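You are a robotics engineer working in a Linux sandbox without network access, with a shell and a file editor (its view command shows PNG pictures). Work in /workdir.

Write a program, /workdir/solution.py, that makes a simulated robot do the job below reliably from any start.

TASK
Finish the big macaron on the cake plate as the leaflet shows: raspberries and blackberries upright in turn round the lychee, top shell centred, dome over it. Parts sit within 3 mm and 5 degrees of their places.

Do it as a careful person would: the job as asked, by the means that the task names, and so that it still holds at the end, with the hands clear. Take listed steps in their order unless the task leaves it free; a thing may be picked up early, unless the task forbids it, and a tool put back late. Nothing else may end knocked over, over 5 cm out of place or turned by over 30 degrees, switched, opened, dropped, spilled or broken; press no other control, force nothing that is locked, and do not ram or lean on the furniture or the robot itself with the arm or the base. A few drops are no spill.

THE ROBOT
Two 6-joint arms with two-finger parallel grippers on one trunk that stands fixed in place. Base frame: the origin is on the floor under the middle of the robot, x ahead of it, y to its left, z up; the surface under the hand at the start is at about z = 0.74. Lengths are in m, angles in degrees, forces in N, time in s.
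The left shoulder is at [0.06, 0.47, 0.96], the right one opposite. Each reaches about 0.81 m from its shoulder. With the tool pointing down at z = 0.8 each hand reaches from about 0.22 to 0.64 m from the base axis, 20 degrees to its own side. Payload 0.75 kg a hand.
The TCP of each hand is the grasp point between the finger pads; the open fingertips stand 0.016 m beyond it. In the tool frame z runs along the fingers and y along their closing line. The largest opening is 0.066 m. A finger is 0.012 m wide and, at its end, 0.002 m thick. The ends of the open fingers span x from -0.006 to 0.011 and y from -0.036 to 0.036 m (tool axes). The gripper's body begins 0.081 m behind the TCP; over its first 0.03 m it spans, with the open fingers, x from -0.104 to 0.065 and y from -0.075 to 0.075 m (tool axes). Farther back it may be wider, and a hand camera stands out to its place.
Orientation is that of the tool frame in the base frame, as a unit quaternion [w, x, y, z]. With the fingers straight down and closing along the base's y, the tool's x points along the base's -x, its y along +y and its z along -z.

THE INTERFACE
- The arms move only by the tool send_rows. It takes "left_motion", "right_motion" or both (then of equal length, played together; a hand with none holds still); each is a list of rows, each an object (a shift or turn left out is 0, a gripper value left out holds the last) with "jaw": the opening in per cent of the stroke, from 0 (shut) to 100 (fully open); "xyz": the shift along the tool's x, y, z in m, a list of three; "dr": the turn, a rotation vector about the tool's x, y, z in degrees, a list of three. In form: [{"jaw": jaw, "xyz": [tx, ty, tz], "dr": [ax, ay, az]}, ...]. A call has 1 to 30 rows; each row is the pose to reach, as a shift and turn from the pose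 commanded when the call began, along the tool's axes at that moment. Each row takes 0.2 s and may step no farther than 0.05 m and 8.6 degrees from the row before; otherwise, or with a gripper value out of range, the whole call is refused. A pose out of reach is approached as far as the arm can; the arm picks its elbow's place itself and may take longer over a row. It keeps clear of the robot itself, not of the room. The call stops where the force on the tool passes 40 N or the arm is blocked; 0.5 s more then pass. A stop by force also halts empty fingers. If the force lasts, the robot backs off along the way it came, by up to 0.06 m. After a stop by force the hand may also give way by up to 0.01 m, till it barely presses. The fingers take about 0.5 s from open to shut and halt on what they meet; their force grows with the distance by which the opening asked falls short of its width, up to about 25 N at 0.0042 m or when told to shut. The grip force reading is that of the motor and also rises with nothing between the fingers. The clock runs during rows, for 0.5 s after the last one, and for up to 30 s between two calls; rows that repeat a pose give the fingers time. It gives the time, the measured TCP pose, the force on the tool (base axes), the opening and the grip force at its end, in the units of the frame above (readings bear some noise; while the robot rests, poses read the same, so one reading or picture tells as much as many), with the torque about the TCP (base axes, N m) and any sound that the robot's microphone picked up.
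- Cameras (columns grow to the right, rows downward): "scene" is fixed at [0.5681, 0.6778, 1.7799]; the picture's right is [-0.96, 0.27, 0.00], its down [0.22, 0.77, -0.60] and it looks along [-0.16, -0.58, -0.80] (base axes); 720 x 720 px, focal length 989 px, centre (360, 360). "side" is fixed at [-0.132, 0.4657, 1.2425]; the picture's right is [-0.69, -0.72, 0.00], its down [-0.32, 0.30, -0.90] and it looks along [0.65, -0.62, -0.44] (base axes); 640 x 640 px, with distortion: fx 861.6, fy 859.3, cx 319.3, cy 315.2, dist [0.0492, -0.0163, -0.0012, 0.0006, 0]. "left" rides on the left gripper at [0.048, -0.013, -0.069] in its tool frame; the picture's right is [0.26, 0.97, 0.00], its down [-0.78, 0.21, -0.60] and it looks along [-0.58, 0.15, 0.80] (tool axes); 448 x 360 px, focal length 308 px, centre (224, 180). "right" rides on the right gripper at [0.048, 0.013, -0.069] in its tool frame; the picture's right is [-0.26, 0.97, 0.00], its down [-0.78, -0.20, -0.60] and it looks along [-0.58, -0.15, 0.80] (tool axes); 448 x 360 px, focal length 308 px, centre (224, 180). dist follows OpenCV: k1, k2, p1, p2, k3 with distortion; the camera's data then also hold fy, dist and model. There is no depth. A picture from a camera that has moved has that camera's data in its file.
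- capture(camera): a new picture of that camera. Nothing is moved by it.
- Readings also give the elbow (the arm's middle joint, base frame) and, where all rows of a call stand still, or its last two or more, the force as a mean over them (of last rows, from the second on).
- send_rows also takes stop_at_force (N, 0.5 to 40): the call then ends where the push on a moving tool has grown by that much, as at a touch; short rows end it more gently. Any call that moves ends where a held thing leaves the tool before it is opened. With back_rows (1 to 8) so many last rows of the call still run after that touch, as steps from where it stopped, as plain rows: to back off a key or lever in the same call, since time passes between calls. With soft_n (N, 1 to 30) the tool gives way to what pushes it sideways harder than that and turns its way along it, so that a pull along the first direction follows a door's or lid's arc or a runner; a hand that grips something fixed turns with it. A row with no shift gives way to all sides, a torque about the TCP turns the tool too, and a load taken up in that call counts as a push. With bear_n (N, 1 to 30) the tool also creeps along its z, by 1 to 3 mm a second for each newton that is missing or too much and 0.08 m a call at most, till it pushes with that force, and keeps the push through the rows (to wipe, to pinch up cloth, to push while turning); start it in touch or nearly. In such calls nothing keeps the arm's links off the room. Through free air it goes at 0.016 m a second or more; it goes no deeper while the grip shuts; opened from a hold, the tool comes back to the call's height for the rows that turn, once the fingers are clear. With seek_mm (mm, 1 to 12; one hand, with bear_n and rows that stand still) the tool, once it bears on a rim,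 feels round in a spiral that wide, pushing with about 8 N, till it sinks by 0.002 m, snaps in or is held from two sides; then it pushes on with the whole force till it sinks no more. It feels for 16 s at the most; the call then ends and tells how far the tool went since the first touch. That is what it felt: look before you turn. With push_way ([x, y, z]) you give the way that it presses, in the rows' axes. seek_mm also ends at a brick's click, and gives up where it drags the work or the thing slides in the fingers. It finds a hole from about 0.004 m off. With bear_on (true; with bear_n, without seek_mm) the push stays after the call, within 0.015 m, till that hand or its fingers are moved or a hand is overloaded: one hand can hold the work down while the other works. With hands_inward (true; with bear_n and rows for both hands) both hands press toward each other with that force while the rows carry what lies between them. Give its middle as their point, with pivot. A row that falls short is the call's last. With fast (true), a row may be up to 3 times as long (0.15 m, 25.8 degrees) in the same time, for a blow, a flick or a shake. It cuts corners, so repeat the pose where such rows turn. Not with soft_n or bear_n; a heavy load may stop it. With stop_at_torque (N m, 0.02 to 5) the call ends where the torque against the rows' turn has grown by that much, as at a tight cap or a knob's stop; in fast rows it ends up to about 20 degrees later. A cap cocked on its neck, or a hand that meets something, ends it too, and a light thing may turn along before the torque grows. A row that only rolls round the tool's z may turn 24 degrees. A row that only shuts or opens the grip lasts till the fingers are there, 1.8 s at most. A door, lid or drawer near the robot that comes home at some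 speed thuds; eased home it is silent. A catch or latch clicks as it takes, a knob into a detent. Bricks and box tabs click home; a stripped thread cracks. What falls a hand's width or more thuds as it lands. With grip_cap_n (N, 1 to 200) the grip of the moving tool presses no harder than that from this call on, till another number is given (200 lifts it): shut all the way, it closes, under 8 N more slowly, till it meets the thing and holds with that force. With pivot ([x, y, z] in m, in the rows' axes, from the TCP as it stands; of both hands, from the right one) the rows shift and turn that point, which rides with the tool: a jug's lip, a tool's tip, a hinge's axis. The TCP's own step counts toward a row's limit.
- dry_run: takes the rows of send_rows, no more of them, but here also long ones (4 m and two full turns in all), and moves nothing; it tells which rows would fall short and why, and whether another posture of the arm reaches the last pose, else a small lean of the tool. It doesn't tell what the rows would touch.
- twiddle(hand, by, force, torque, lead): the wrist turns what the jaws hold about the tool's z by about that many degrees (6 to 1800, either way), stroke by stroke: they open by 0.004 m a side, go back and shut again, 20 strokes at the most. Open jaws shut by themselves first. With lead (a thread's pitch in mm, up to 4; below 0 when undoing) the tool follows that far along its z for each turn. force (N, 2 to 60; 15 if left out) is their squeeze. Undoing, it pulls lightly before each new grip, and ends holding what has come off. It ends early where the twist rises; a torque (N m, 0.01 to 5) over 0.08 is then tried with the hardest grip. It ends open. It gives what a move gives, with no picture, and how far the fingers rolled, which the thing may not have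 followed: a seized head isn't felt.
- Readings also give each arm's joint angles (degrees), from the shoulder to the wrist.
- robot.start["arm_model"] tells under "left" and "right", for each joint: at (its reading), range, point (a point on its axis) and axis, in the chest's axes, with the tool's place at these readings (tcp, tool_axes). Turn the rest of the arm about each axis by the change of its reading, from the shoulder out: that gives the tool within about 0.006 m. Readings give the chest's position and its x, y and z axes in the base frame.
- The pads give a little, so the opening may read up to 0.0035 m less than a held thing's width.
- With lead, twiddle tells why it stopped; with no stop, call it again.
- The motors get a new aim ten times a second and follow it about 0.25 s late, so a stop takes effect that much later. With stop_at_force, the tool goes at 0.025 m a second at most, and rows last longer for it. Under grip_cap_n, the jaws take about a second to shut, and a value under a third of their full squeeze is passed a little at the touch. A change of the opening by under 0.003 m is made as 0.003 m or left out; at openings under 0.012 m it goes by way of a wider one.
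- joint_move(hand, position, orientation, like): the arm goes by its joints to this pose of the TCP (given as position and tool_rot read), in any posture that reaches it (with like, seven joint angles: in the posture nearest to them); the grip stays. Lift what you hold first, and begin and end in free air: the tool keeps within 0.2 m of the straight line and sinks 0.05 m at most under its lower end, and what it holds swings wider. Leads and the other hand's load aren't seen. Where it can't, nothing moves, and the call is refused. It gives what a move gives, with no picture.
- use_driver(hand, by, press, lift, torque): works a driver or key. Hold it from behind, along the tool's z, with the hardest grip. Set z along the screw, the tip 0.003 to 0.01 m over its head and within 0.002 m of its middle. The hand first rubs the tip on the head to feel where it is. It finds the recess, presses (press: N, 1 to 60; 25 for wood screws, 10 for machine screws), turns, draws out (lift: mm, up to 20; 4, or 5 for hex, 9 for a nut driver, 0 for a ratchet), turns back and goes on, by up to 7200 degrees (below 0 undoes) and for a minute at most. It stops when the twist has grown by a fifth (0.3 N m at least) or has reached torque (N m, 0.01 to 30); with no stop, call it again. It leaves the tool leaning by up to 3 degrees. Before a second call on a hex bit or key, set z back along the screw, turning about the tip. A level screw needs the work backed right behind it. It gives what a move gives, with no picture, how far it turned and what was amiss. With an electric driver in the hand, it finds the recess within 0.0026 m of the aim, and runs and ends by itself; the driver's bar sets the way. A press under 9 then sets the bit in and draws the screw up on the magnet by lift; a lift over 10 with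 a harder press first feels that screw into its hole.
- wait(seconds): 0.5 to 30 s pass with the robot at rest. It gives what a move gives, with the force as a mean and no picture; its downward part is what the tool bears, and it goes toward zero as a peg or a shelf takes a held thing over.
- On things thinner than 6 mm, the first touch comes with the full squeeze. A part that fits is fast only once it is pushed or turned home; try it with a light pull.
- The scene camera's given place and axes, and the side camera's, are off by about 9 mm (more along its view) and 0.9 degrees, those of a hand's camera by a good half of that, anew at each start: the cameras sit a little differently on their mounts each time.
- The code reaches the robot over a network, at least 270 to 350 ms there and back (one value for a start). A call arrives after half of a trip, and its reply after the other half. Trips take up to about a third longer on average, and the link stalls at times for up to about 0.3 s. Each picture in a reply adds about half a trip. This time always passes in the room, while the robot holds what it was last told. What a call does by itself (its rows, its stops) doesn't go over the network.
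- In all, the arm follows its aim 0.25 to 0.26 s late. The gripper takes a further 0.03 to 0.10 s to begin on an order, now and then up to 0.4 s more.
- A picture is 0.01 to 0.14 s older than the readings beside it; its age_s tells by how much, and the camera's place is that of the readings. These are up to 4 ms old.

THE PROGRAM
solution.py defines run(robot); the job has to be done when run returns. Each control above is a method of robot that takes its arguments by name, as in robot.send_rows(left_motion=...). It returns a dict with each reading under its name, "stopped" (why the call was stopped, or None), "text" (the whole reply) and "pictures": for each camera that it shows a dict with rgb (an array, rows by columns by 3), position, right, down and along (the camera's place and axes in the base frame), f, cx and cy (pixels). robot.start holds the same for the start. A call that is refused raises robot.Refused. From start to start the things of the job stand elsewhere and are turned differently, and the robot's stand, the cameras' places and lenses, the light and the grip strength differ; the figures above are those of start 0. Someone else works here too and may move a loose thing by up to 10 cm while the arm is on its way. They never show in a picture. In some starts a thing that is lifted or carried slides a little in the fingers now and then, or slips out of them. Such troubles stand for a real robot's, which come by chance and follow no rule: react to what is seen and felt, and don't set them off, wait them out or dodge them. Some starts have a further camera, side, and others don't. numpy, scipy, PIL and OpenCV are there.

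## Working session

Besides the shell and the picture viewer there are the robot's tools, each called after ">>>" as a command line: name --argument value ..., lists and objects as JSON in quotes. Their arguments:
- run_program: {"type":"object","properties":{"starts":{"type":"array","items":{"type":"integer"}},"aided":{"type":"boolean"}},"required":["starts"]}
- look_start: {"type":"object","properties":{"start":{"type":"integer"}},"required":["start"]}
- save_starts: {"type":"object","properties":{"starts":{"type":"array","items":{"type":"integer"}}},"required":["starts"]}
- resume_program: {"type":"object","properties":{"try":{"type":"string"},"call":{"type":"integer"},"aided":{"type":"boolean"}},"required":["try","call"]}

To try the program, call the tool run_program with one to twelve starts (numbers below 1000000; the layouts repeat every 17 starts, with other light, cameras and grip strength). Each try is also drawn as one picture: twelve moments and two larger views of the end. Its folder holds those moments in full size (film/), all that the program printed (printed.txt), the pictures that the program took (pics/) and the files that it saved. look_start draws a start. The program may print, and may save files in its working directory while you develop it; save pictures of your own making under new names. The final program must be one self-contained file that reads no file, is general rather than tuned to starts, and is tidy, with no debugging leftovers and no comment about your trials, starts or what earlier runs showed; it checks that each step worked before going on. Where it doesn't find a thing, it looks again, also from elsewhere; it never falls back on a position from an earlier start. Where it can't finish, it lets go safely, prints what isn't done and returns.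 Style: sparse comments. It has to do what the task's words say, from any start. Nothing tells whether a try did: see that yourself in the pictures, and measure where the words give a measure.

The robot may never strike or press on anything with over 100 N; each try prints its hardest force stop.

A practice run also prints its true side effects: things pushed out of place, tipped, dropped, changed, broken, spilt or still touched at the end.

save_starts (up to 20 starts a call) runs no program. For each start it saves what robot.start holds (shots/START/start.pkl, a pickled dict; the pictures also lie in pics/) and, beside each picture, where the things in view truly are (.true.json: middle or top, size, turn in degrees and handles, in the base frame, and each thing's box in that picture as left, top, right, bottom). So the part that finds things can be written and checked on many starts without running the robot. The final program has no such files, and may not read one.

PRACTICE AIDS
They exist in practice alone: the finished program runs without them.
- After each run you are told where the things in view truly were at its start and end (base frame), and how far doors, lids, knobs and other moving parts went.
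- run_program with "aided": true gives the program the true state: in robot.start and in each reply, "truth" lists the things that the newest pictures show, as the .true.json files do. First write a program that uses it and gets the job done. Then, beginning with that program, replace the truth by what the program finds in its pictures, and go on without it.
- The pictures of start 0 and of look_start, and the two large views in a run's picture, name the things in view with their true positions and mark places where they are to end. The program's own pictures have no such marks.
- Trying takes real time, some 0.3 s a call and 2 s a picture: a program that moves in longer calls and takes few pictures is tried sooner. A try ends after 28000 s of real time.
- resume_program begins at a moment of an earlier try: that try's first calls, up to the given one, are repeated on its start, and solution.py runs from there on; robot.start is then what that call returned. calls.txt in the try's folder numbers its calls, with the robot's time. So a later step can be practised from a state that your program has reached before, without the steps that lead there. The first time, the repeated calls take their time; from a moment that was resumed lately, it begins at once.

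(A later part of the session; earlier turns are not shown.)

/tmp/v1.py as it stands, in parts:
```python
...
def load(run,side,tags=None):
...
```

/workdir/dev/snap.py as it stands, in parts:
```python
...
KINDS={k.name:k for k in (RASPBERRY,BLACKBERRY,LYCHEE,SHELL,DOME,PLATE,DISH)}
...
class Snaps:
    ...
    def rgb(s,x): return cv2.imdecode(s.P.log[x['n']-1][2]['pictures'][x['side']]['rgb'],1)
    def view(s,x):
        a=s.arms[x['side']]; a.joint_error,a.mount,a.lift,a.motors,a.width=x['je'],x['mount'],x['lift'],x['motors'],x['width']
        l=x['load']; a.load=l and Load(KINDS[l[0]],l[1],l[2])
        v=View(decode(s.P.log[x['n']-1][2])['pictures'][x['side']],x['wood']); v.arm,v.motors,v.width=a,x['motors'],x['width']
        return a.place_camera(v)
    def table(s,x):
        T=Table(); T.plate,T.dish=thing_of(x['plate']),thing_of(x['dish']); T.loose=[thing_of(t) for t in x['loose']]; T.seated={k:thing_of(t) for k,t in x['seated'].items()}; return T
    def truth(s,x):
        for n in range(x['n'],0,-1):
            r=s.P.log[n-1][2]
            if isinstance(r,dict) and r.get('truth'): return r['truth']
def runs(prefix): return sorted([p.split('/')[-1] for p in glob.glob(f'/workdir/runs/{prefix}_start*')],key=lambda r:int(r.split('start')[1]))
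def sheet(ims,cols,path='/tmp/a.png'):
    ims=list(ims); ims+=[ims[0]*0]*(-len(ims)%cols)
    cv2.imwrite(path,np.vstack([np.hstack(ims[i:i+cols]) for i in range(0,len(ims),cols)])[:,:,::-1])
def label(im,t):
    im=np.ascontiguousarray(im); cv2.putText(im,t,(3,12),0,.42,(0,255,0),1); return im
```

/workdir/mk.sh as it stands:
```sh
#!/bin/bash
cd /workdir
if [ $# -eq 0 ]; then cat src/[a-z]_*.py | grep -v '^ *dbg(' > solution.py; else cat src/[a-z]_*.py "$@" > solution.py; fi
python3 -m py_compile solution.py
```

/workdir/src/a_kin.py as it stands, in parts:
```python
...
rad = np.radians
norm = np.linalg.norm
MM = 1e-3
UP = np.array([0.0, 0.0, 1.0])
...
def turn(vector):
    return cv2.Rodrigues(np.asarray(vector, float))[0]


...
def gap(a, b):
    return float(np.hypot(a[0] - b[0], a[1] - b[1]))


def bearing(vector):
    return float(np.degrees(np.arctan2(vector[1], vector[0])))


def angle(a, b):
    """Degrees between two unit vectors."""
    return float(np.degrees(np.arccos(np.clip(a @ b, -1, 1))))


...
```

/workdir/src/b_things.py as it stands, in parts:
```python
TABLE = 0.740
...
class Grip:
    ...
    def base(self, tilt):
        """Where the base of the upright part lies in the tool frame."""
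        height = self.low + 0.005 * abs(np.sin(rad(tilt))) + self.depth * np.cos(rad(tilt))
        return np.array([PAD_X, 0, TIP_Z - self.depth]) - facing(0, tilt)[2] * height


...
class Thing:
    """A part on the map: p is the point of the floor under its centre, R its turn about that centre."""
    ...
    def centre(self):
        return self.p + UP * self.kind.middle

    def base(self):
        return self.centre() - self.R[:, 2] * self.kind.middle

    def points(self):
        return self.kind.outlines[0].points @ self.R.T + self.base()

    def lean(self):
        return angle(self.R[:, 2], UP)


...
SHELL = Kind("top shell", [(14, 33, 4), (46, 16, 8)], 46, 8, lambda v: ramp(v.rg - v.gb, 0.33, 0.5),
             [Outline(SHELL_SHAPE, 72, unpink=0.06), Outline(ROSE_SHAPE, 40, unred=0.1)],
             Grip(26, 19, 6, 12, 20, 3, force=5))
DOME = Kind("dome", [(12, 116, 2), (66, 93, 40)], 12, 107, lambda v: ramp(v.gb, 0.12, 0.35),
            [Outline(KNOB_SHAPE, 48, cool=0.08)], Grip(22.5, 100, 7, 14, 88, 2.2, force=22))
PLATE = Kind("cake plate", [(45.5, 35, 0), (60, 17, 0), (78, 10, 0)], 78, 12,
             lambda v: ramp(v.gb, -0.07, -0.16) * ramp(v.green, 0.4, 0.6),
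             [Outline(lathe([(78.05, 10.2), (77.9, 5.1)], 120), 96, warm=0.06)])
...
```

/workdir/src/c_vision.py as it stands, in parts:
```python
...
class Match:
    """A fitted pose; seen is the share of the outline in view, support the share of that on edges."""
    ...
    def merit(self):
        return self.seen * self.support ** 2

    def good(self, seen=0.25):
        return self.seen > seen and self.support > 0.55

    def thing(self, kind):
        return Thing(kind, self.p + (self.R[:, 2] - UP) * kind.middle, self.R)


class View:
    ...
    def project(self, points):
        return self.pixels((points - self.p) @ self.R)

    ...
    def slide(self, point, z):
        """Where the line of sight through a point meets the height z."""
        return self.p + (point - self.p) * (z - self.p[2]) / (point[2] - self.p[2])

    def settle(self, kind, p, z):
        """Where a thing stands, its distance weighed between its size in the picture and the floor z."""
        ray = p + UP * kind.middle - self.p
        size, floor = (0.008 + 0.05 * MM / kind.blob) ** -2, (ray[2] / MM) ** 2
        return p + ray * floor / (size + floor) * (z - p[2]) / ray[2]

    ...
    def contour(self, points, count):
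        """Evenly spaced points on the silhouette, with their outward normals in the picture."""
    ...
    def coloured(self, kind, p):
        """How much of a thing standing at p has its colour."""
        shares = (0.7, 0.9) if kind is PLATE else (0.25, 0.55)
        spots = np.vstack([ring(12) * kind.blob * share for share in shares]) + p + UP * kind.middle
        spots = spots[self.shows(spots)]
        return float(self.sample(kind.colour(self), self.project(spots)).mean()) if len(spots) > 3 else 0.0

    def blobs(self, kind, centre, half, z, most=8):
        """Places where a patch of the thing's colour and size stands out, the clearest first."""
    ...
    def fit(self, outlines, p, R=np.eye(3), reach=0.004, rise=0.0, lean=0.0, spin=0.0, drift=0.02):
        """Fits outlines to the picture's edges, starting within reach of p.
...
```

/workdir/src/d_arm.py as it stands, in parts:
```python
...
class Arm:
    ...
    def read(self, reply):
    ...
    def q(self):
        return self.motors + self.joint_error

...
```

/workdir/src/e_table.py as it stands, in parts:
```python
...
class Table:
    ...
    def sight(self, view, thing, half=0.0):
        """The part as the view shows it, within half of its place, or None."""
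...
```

View /tmp/a.png

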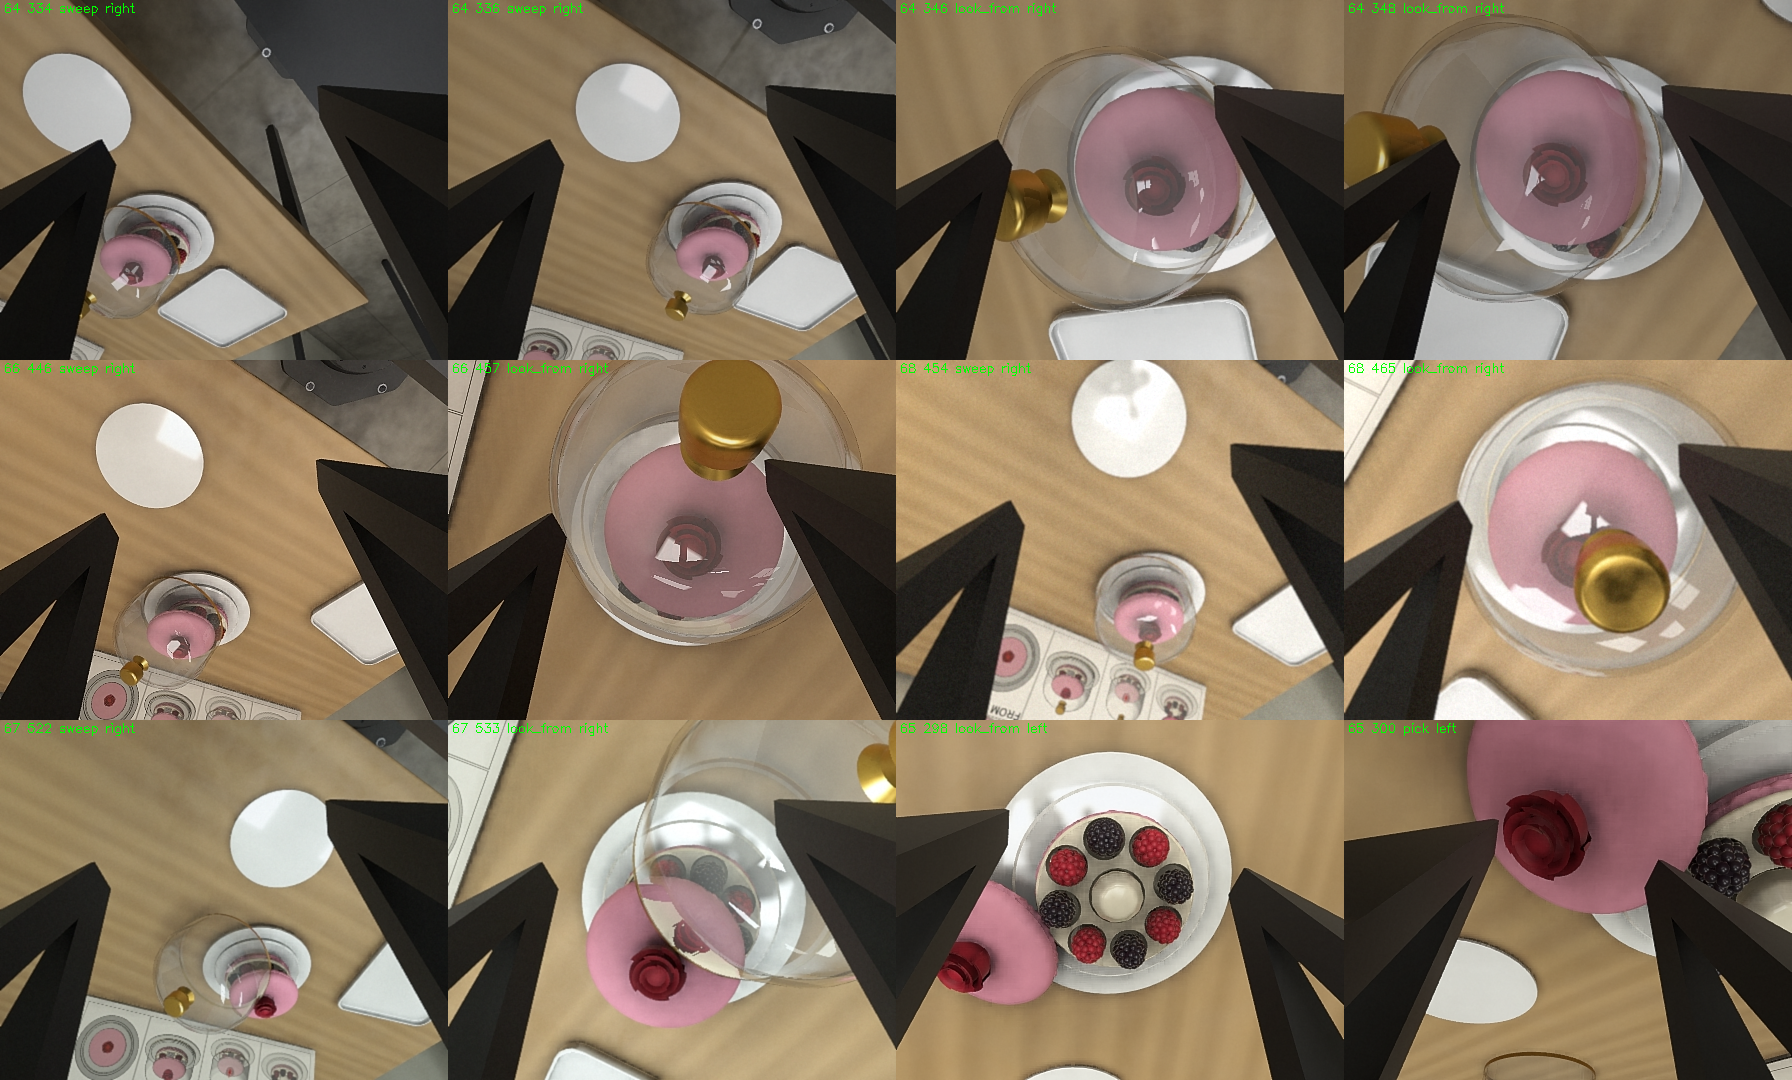

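```bash
cd /workdir; for a in "67 172 191" "68 180 202"; do set -- $a; echo == $1; awk -F'[][ ]' -v a=$2 -v b=$3 '$2>=a && $2<=b' runs/020_start$1/dbg.txt | grep -E "plan|closed|outline|TROUBLE" | cut -c1-170; done; python3 - <<'E'
import pickle
L=pickle.load(open('/workdir/runs/020_start64/log.pkl','rb'))
for nm,kw,r in L['log'][335:336]:
    for t in r['truth']:
        if t['name']=='cake dome': print(t)
E
```

```text
== 67
[173 404s]  outline blackberry [-0.6883 -0.5904  0.6298] 0.9283 1 0.8542 1
[179 415s]  outline blackberry [ 2.3605  1.8293 -1.2338] -1.877 0.875 0.7381 1
[179 415s]  closed 0.0181 [-1.7638 -1.7173  3.7154] 0.006364
[181 418s]  outline blackberry [-1.7574 -1.9607  1.0257] 1.518 1 0.9167 1
[186 426s]  outline blackberry [ 3.5031  3.0558 -1.825 ] -2.73 0.8542 0.7073 1
[186 426s]  closed 0.0178 [-2.6932 -2.7739  2.2194] 0.006986
[188 428s]  outline blackberry [-2.9916 -2.8879  1.6675] 2.389 1 0.9167 1
[190 432s]  outline blackberry [ 2.3845  2.9156 -1.1244] -1.691 0.8542 0.7317 0.9998
[190 432s]  closed 0.018 [-1.8865 -1.6448  3.2054] 0.01294
[191 434s] TROUBLE the blackberry wasn't caught
== 68
[180 431s]  outline blackberry [1.4042 0.6398 0.6019] 1.383 1 0.875 0.9906
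[182 434s]  outline blackberry [-0.2797 -0.5009  0.433 ] 0.7045 1 0.8125 0.992
[186 441s]  outline blackberry [ 2.0672  3.2301 -1.8655] -3.108 0.8333 0.675 0.9902
[186 441s]  closed 0.0178 [-1.7865 -2.3351  3.8965] 0.004508
[188 444s]  outline blackberry [-1.7489 -2.0206  1.2326] 1.969 1 0.8333 1
[195 456s]  outline blackberry [ 3.1851  3.2684 -1.0982] -1.803 0.7708 0.7297 0.9761
[195 456s]  closed 0.0176 [-1.8036 -2.445   3.0971] 0.0009437
[197 459s]  outline blackberry [-1.7825 -1.8881  1.011 ] 1.616 1 0.8542 0.9995
[201 466s]  outline blackberry [ 1.7281  3.8657 -0.4693] -0.7638 0.7708 0.7027 0.9929
[201 466s]  closed 0.0178 [-1.97   -2.3844  2.3992] 0.003889
[202 468s] TROUBLE the blackberry wasn't caught
{'name': 'cake dome', 'centre': [0.482, -0.095, 0.819], 'size': [0.132, 0.132, 0.116], 'yaw': -130.0, 'tilt': 24, 'foot_top_z': [0.736, 0.902]}
```

```bash
cd /workdir; python3 - <<'E'
exec(open('/workdir/dev/snap.py').read())
ims=[]
for run,ns in (('020_start67',(181,186,190)),('020_start68',(188,195,201))):
    S=Snaps(run)
    for n in ns:
        x=S.by[n]; v=S.view(x); T=S.table(x); im=S.rgb(x)
        t=min(T.loose,key=lambda t:gap(t.p,x['tool'][0])); seen=T.sight(v,t)
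        c=v.project(t.centre()).round().astype(int); K=4; r=55
        crop=cv2.resize(np.clip(im[c[1]-r:c[1]+r,c[0]-r:c[0]+r].astype(float)**.6*9.2,0,255).astype(np.uint8),None,fx=K,fy=K,interpolation=cv2.INTER_CUBIC)
        for th,col in((t,(255,255,0)),(seen,(0,255,255))):
            for u in v.project(v.contour(th.points(),48)[0]): cv2.circle(crop,tuple(int(k) for k in (u-c+r+.5)*K),1,col,-1)
        tr=[q for q in S.truth(x) if q['name']=='blackberry']; q=min(tr,key=lambda q:gap(q['centre'],t.p))
        print(n,t.p,seen.p,q['centre'],q['tilt'],q['foot_top_z'])
        ims.append(label(crop,f'{run} {n}'))
sheet(ims,3)
E
```

```text
 outline blackberry [-1.7574 -1.9607  1.0257] 1.518 1 0.9167 1
 pattern blackberry [-2.4581 -2.44    1.8114] 0.006986 0.9941 0.40771168 1
181 [0.4257 0.1045 0.7443] [0.424  0.1025 0.7453] [0.418, 0.1, 0.754] 0 [0.744, 0.765]
 outline blackberry [ 3.5031  3.0558 -1.825 ] -2.73 0.8542 0.7073 1
 pattern blackberry [ 2.2829  1.3814 -1.234 ] 0.008265 0.9671 0.27023673 1
186 [0.424  0.1025 0.7453] [0.4275 0.1056 0.7435] [0.418, 0.1, 0.755] 0 [0.744, 0.765]
 outline blackberry [ 2.3845  2.9156 -1.1244] -1.691 0.8542 0.7317 0.9998
 pattern blackberry [0.8314 1.436  0.2156] 0.01226 0.9803 0.29212528 1
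190 [0.4245 0.1027 0.7451] [0.4269 0.1056 0.744 ] [0.418, 0.1, 0.755] 0 [0.744, 0.765]
 outline blackberry [-1.7489 -2.0206  1.2326] 1.969 1 0.8333 1
 pattern blackberry [-2.5278 -2.7414  2.7101] 0.005599 0.9961 0.37099862 1
188 [0.4095 0.1017 0.7432] [0.4077 0.0997 0.7444] [0.407, 0.096, 0.754] 0 [0.744, 0.765]
 outline blackberry [ 3.1851  3.2684 -1.0982] -1.803 0.7708 0.7297 0.9761
 pattern blackberry [1.7571 1.4848 0.7032] 0.0009437 0.9786 0.35734236 0.9722
195 [0.4077 0.0997 0.7444] [0.4109 0.103  0.7433] [0.407, 0.097, 0.755] 0 [0.744, 0.766]
 outline blackberry [ 1.7281  3.8657 -0.4693] -0.7638 0.7708 0.7027 0.9929
 pattern blackberry [-0.5376  0.9571  1.5057] 0.003889 0.9743 0.3802008 0.9933
201 [0.4091 0.1011 0.7443] [0.4109 0.105  0.7438] [0.407, 0.099, 0.756] 0 [0.745, 0.766]
```

View /tmp/a.png

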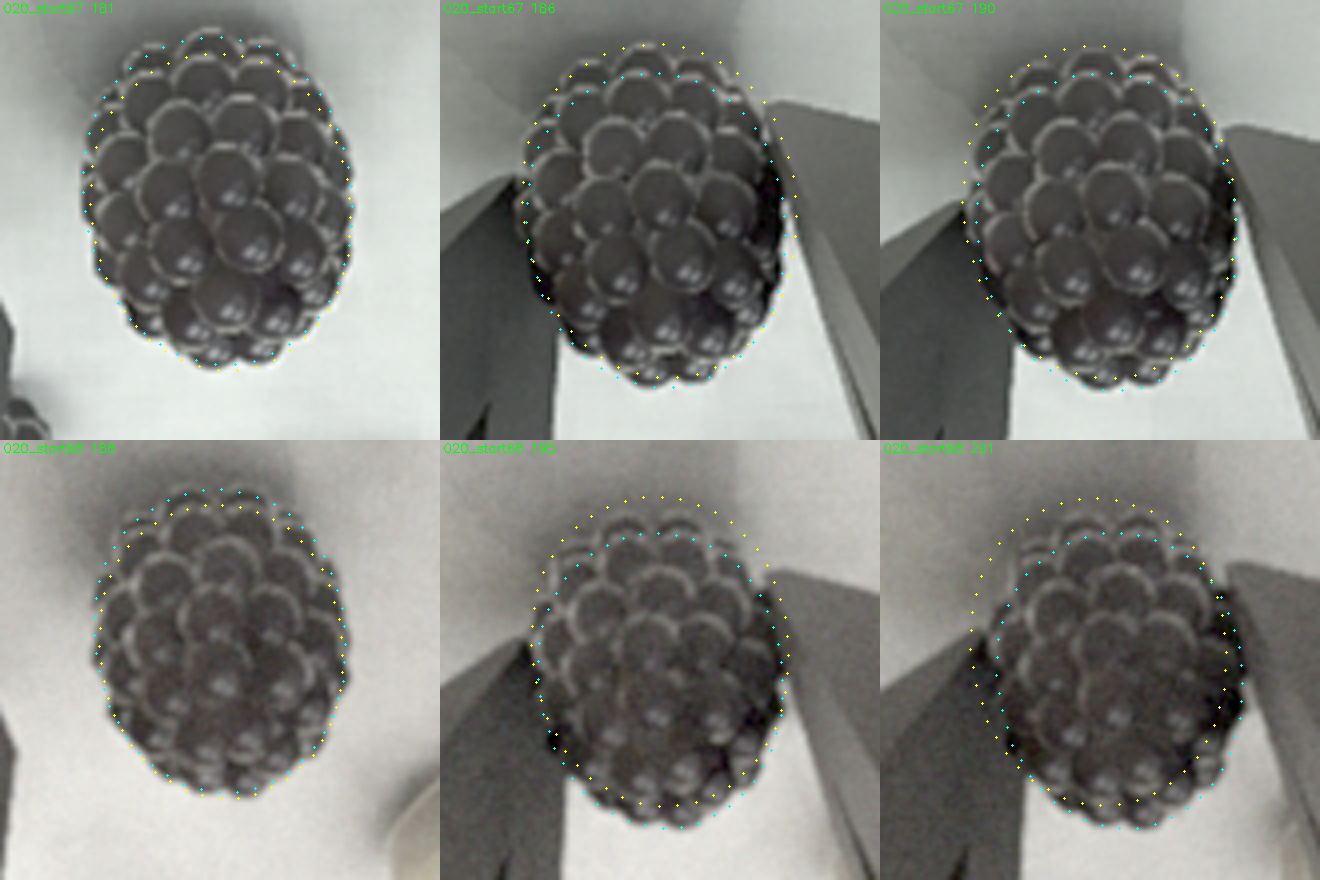

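```bash
cd /workdir; ./mk.sh dev/dbg.py; cat dev/off.py | head -30; cat > dev/closed.py <<'E'
exec(open('/workdir/dev/snap.py').read())
from multiprocessing import Pool
def one(run):
    S=Snaps(run); out=[]
    for x in S.snaps:
        if x['tag']!='grasp': continue
        T=S.table(x); t=min(T.loose,key=lambda t:gap(t.p,x['tool'][0])); k=t.kind
        if abs(x['width']-k.grip.width)>0.004 or t.lean()>8: continue
        v=S.view(x); p,R=x['tool']; a=R[:,1]; pred=Thing(k,t.p+a*(a@(p-t.p)),t.R)
        res=[]
        for start,reach,rise in ((t,.004,.004),(pred,.004,.004),(pred,.001,.004),(pred,.0015,.001)):
            m=v.fit(k.outlines,start.base(),np.eye(3) if k is SHELL else t.R,reach,rise,2.5 if k is SHELL else 0); s=m.thing(k)
            if k is not SHELL: s.p=v.settle(k,s.p,t.p[2])
            d=(s.p-pred.p)*1e3; fw=np.cross(a,UP); res.append([d@fw,d@a,d[2],m.merit()])
        out.append((k.name,run,x['n'],np.array(res)))
    return out
rows=sum(Pool(8).map(one,sum((runs(p) for p in sys.argv[1:]),[])),[])
for k in KINDS:
    X=np.array([r[3] for r in rows if r[0]==k])
    if not len(X): continue
    best=X[np.arange(len(X)),1+X[:,1:3,3].argmax(1)]
    print(k,len(X))
    for name,Y in zip(('now','pred wide','narrow','narrow+floor','best'),list(X.transpose(1,0,2))+[best]):
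        print('  %-13s'%name,'mean',Y.mean(0).round(2),'sd',Y.std(0).round(2),'p50/95/max',np.percentile(norm(Y[:,:3],axis=1),[50,95,100]).round(1))
E
python3 dev/closed.py 018 019 020 2>&1 | grep -v '^ [a-z]'
```

```text
import pickle,time,json,glob,sys
for f in sorted(glob.glob('/workdir/src/[a-z]_*.py')): exec(compile(open(f).read(),f,'exec'))
np.set_printoptions(precision=4,suppress=True,linewidth=200)
def dbg(*a): print(*[f'{x:.4g}' if isinstance(x,float) else x for x in a])
def decode(r):
    r=dict(r)
    if r.get('pictures'): r['pictures']={k:dict(p,rgb=cv2.imdecode(p['rgb'],1)) for k,p in r['pictures'].items()}
    return r
class Play:
    class Refused(Exception): pass
    def __init__(s,run):
        s.d=pickle.load(open(f'/workdir/runs/{run}/log.pkl','rb')); s.start=s.d['start']; s.log=s.d['log']; s.i=0
    def capture(s,camera): return decode(s.log[s.i][2])
    def views(s,arms):
        out=[]
        for s.i,(name,kw,r) in enumerate(s.log):
            for k,a in arms.items():
                if isinstance(r,dict) and k+'_tool_rot' in r: a.read(r)
            if name=='capture' and kw['camera'] in arms:
                a=arms[kw['camera']]; out.append(a.look()); out[-1].i=s.i
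        return out
    def truth(s,i=None):
        T={}
        for r in [s.start]+[l[2] for l in s.log[:i]]:
            if isinstance(r,dict):
                for t in r.get('truth') or []: T[t['name'],tuple(t['centre'])]=t
        return list(T.values())
raspberry 165
  now           mean [ 0.87 -0.02 -0.38  0.54] sd [0.73 0.32 0.29 0.12] p50/95/max [1.  2.2 3.9]
  pred wide     mean [ 0.87 -0.03 -0.38  0.54] sd [0.73 0.32 0.29 0.12] p50/95/max [1.  2.2 3.9]
  narrow        mean [ 0.85 -0.02 -0.38  0.54] sd [0.72 0.32 0.27 0.12] p50/95/max [1.  2.1 4. ]
  narrow+floor  mean [ 0.8  -0.03 -0.3   0.54] sd [0.73 0.32 0.23 0.11] p50/95/max [0.8 2.  3.7]
  best          mean [ 0.87 -0.02 -0.38  0.55] sd [0.73 0.32 0.29 0.12] p50/95/max [0.9 2.2 3.9]
blackberry 186
  now           mean [ 1.19 -0.03 -0.41  0.52] sd [1.11 0.37 0.51 0.1 ] p50/95/max [1.1 3.5 7.3]
  pred wide     mean [ 1.2  -0.03 -0.41  0.52] sd [1.16 0.37 0.51 0.1 ] p50/95/max [1.1 3.5 7.3]
  narrow        mean [ 0.99 -0.02 -0.33  0.52] sd [0.81 0.34 0.42 0.11] p50/95/max [1.  2.6 6.8]
  narrow+floor  mean [ 0.9  -0.03 -0.23  0.52] sd [0.73 0.33 0.26 0.1 ] p50/95/max [1.  2.3 3.5]
  best          mean [ 1.14 -0.03 -0.39  0.53] sd [1.02 0.36 0.41 0.1 ] p50/95/max [1.1 3.1 7.3]
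lychee 42
  now           mean [ 0.68 -0.12 -0.06  0.51] sd [1.01 0.48 0.49 0.1 ] p50/95/max [1.  2.9 3.6]
  pred wide     mean [ 0.71 -0.12 -0.06  0.51] sd [0.98 0.49 0.48 0.1 ] p50/95/max [0.9 2.8 3.6]
  narrow        mean [ 0.69 -0.16 -0.19  0.5 ] sd [0.92 0.51 0.73 0.11] p50/95/max [0.9 2.5 5.2]
  narrow+floor  mean [ 0.61 -0.09 -0.09  0.5 ] sd [0.82 0.52 0.38 0.12] p50/95/max [0.9 2.  3.6]
  best          mean [ 0.75 -0.12 -0.08  0.53] sd [0.95 0.49 0.49 0.09] p50/95/max [1.  2.8 3.6]
top shell 48
  now           mean [ 0.91 -0.26 -0.79  0.37] sd [0.51 0.56 0.43 0.06] p50/95/max [1.4 2.1 2.3]
  pred wide     mean [ 0.91 -0.24 -0.78  0.37] sd [0.49 0.55 0.42 0.06] p50/95/max [1.4 2.  2.3]
  narrow        mean [ 0.72 -0.05 -0.63  0.35] sd [0.65 0.52 0.5  0.06] p50/95/max [1.2 2.2 2.5]
  narrow+floor  mean [ 0.79 -0.14 -0.74  0.36] sd [0.53 0.55 0.41 0.06] p50/95/max [1.3 2.2 2.2]
  best          mean [ 0.89 -0.21 -0.8   0.38] sd [0.5  0.57 0.3  0.06] p50/95/max [1.4 2.  2.4]
dome 35
  now           mean [ 0.17  0.07 -0.05  0.62] sd [0.38 0.33 0.18 0.07] p50/95/max [0.4 1.1 1.2]
  pred wide     mean [ 0.17  0.07 -0.05  0.62] sd [0.38 0.33 0.18 0.07] p50/95/max [0.4 1.1 1.2]
  narrow        mean [ 0.16  0.07 -0.05  0.62] sd [0.38 0.33 0.18 0.07] p50/95/max [0.4 1.  1.2]
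  narrow+floor  mean [ 0.16  0.07 -0.05  0.62] sd [0.38 0.33 0.17 0.06] p50/95/max [0.4 1.1 1.2]
  best          mean [ 0.16  0.07 -0.05  0.62] sd [0.38 0.33 0.18 0.06] p50/95/max [0.4 1.1 1.2]
```

```bash
cd /workdir; cat > dev/lean.py <<'E'
exec(open('/workdir/dev/snap.py').read())
def leanings(T, view, thing):
    kind, outward = thing.kind, turn(UP * rad(bearing(thing.p - T.plate.p)))
    for lean, floor in [(0, T.floor(kind, T.plate.p))] + [(rad(lean), TABLE) for lean in (0, 12, 24, 34)]:
        z = floor + kind.middle * np.cos(lean) + kind.radius * np.sin(lean)
        yield Thing(kind, view.slide(thing.centre(), z) - UP * kind.middle, outward @ turn([0, lean, 0]))
CASES=[(64,322,352,DOME),(66,432,463,DOME),(67,508,540,DOME),(68,440,470,DOME),(70,398,428,DOME),(69,358,385,DOME),(65,276,301,SHELL),(62,358,383,SHELL),(67,401,427,SHELL),(63,338,362,SHELL)]
LEAN=float(sys.argv[1]); RISE=float(sys.argv[2])
for s,a,b,kind in CASES:
    S=Snaps(f'020_start{s}'); print('==',s,kind.name)
    for x in S.snaps:
        if not a<x['n']<b: continue
        v=S.view(x); T=S.table(x)
        tr={t['name']:t for t in S.truth(x)}; t=tr.get('cake dome' if kind is DOME else 'rose topped shell')
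        if not t or 'cake plate' not in tr: continue
        d=np.array(t['centre'])-tr['cake plate']['centre']; ax=turn(UP*rad(bearing(d)))@turn([0,rad(t['tilt']),0])@UP
        c=d+ax*(0.049 if kind is DOME else -0.0085)+UP*0.757; c[:2]+=T.plate.p[:2]
        ms=[v.fit(kind.outlines,q.base(),q.R,0.3*kind.blob+MM,RISE,LEAN) for p in v.blobs(kind,T.plate.p,PLATE.radius+kind.radius+.01,TABLE+.012,3) for q in leanings(T,v,Thing(kind,p))]
        if not ms: continue
        m=max(ms,key=Match.merit); th=m.thing(kind)
        if m.good(.4): print(x['n'],x['tag'][:6],x['side'][0],'d%.2f'%norm(v.p-c),'err',((th.centre()-c)*1e3).round(),'lean %.0f/%d'%(th.lean(),t['tilt']),'axerr %.0f'%angle(th.R[:,2],ax),'%.2f %.2f col %.2f'%(m.seen,m.support,v.coloured(kind,th.p)))
E
python3 dev/lean.py 6 0.006
```

```text
== 64 dome
329 sweep l d0.53 err [-5. 15.  6.] lean 31/24 axerr 7 0.52 0.56 col 0.00
336 sweep r d0.37 err [ 8.  6. -9.] lean 21/24 axerr 4 1.00 0.77 col 0.94
346 look_f r d0.12 err [-1. -0. -0.] lean 23/23 axerr 1 0.62 0.83 col 0.99
348 look_f r d0.11 err [-1. -3.  0.] lean 27/24 axerr 3 0.42 0.85 col 0.94
351 look_f r d0.12 err [-21.  29.   1.] lean 21/23 axerr 2 0.85 0.90 col 0.96
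== 66 dome
446 sweep r d0.39 err [10.  3. -8.] lean 21/24 axerr 4 1.00 0.85 col 0.91
448 sweep r d0.36 err [ 7.  5. -7.] lean 23/24 axerr 2 1.00 0.94 col 0.87
457 look_f r d0.09 err [-1.  1.  1.] lean 24/24 axerr 0 0.90 1.00 col 0.97
459 look_f r d0.08 err [-3.  0.  1.] lean 21/21 axerr 2 1.00 0.94 col 0.90
462 look_f r d0.10 err [ 6. 31. -4.] lean 33/4 axerr 35 1.00 0.81 col 0.99
== 67 dome
522 sweep r d0.33 err [13.  3. -8.] lean 32/32 axerr 2 1.00 0.96 col 0.89
524 sweep r d0.32 err [ 7.  3. -5.] lean 33/32 axerr 3 1.00 0.94 col 0.93
== 68 dome
447 sweep l d0.50 err [ 13. -20. -13.] lean 1/5 axerr 5 0.69 0.73 col 1.00
454 sweep r d0.37 err [ 18.  14. -18.] lean 1/5 axerr 4 1.00 0.85 col 0.58
465 look_f r d0.09 err [-3.  1. -2.] lean 25/5 axerr 21 1.00 0.81 col 1.00
467 look_f r d0.09 err [-2. -1. -0.] lean 9/5 axerr 7 1.00 1.00 col 0.53
469 look_f r d0.08 err [-2. -0. -0.] lean 11/5 axerr 6 1.00 1.00 col 0.46
== 70 dome
407 sweep l d0.48 err [ 20. -32. -19.] lean 2/4 axerr 3 0.69 0.70 col 0.97
410 sweep r d0.32 err [ 12.   6. -13.] lean 2/4 axerr 5 0.65 0.84 col 0.61
412 sweep r d0.30 err [ 10.   9. -13.] lean 3/4 axerr 5 1.00 0.83 col 0.69
422 look_f r d0.12 err [ 2. -3. -4.] lean 24/4 axerr 21 0.85 1.00 col 0.96
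425 look_f r d0.09 err [1. 0. 0.] lean 6/5 axerr 2 1.00 0.92 col 0.98
427 look_f r d0.09 err [-0. -1.  0.] lean 6/5 axerr 2 1.00 0.90 col 0.92
== 69 dome
365 sweep l d0.44 err [  6. -12.  -8.] lean 1/0 axerr 1 1.00 0.85 col 0.80
367 sweep l d0.45 err [ 15. -15. -12.] lean 2/0 axerr 2 1.00 0.73 col 0.85
370 sweep r d0.40 err [ 8.  4. -7.] lean 10/0 axerr 10 1.00 0.75 col 0.76
372 sweep r d0.38 err [ 11.   9. -11.] lean 1/0 axerr 1 1.00 0.83 col 0.68
383 look_f r d0.10 err [ 1. -1. -1.] lean 2/0 axerr 2 1.00 0.96 col 0.99
== 65 top shell
286 sweep l d0.42 err [-0.  1. -1.] lean 23/24 axerr 4 1.00 0.90 col 1.00
289 sweep r d0.43 err [-2.  1.  0.] lean 24/24 axerr 5 1.00 0.85 col 1.00
298 look_f l d0.20 err [-2. -0. -2.] lean 23/24 axerr 5 0.66 0.80 col 1.00
300 pick l d0.12 err [-1.  1. -0.] lean 24/24 axerr 5 0.71 0.90 col 1.00
== 62 top shell
367 sweep l d0.49 err [-1.  2. -1.] lean 12/12 axerr 1 1.00 0.92 col 1.00
370 sweep r d0.37 err [-0. -1.  2.] lean 12/12 axerr 2 1.00 0.89 col 1.00
372 sweep r d0.37 err [-1. -2.  3.] lean 11/12 axerr 1 0.85 0.88 col 1.00
378 look_f r d0.19 err [-3. -1.  0.] lean 13/12 axerr 2 0.56 0.87 col 1.00
380 pick r d0.13 err [-1. -0.  1.] lean 12/12 axerr 1 0.74 0.83 col 1.00
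382 grasp r d0.10 err [-1. -0.  1.] lean 12/12 axerr 1 0.73 0.83 col 1.00
== 67 top shell
408 sweep l d0.48 err [-0.  3.  2.] lean 12/13 axerr 1 0.85 0.81 col 1.00
410 sweep l d0.48 err [-1.  2.  2.] lean 11/13 axerr 3 1.00 0.85 col 1.00
413 sweep r d0.43 err [-1. -0.  0.] lean 12/13 axerr 2 1.00 0.80 col 1.00
415 sweep r d0.42 err [-0. -1.  2.] lean 12/13 axerr 2 1.00 0.88 col 1.00
422 look_f r d0.22 err [-3. -1.  1.] lean 12/13 axerr 1 1.00 0.77 col 1.00
425 pick r d0.12 err [-1.  1.  1.] lean 13/13 axerr 0 0.69 0.83 col 1.00
== 63 top shell
345 sweep l d0.60 err [-0.  4.  1.] lean 3/7 axerr 4 1.00 0.79 col 1.00
347 sweep l d0.61 err [-0.  4.  2.] lean 4/7 axerr 3 1.00 0.80 col 1.00
352 sweep r d0.47 err [-2. -1.  3.] lean 7/7 axerr 1 1.00 0.91 col 1.00
354 sweep r d0.47 err [-2. -2.  3.] lean 7/7 axerr 0 0.85 0.96 col 1.00
359 look_f r d0.20 err [-1.  1.  1.] lean 3/7 axerr 4 0.41 0.85 col 1.00
```

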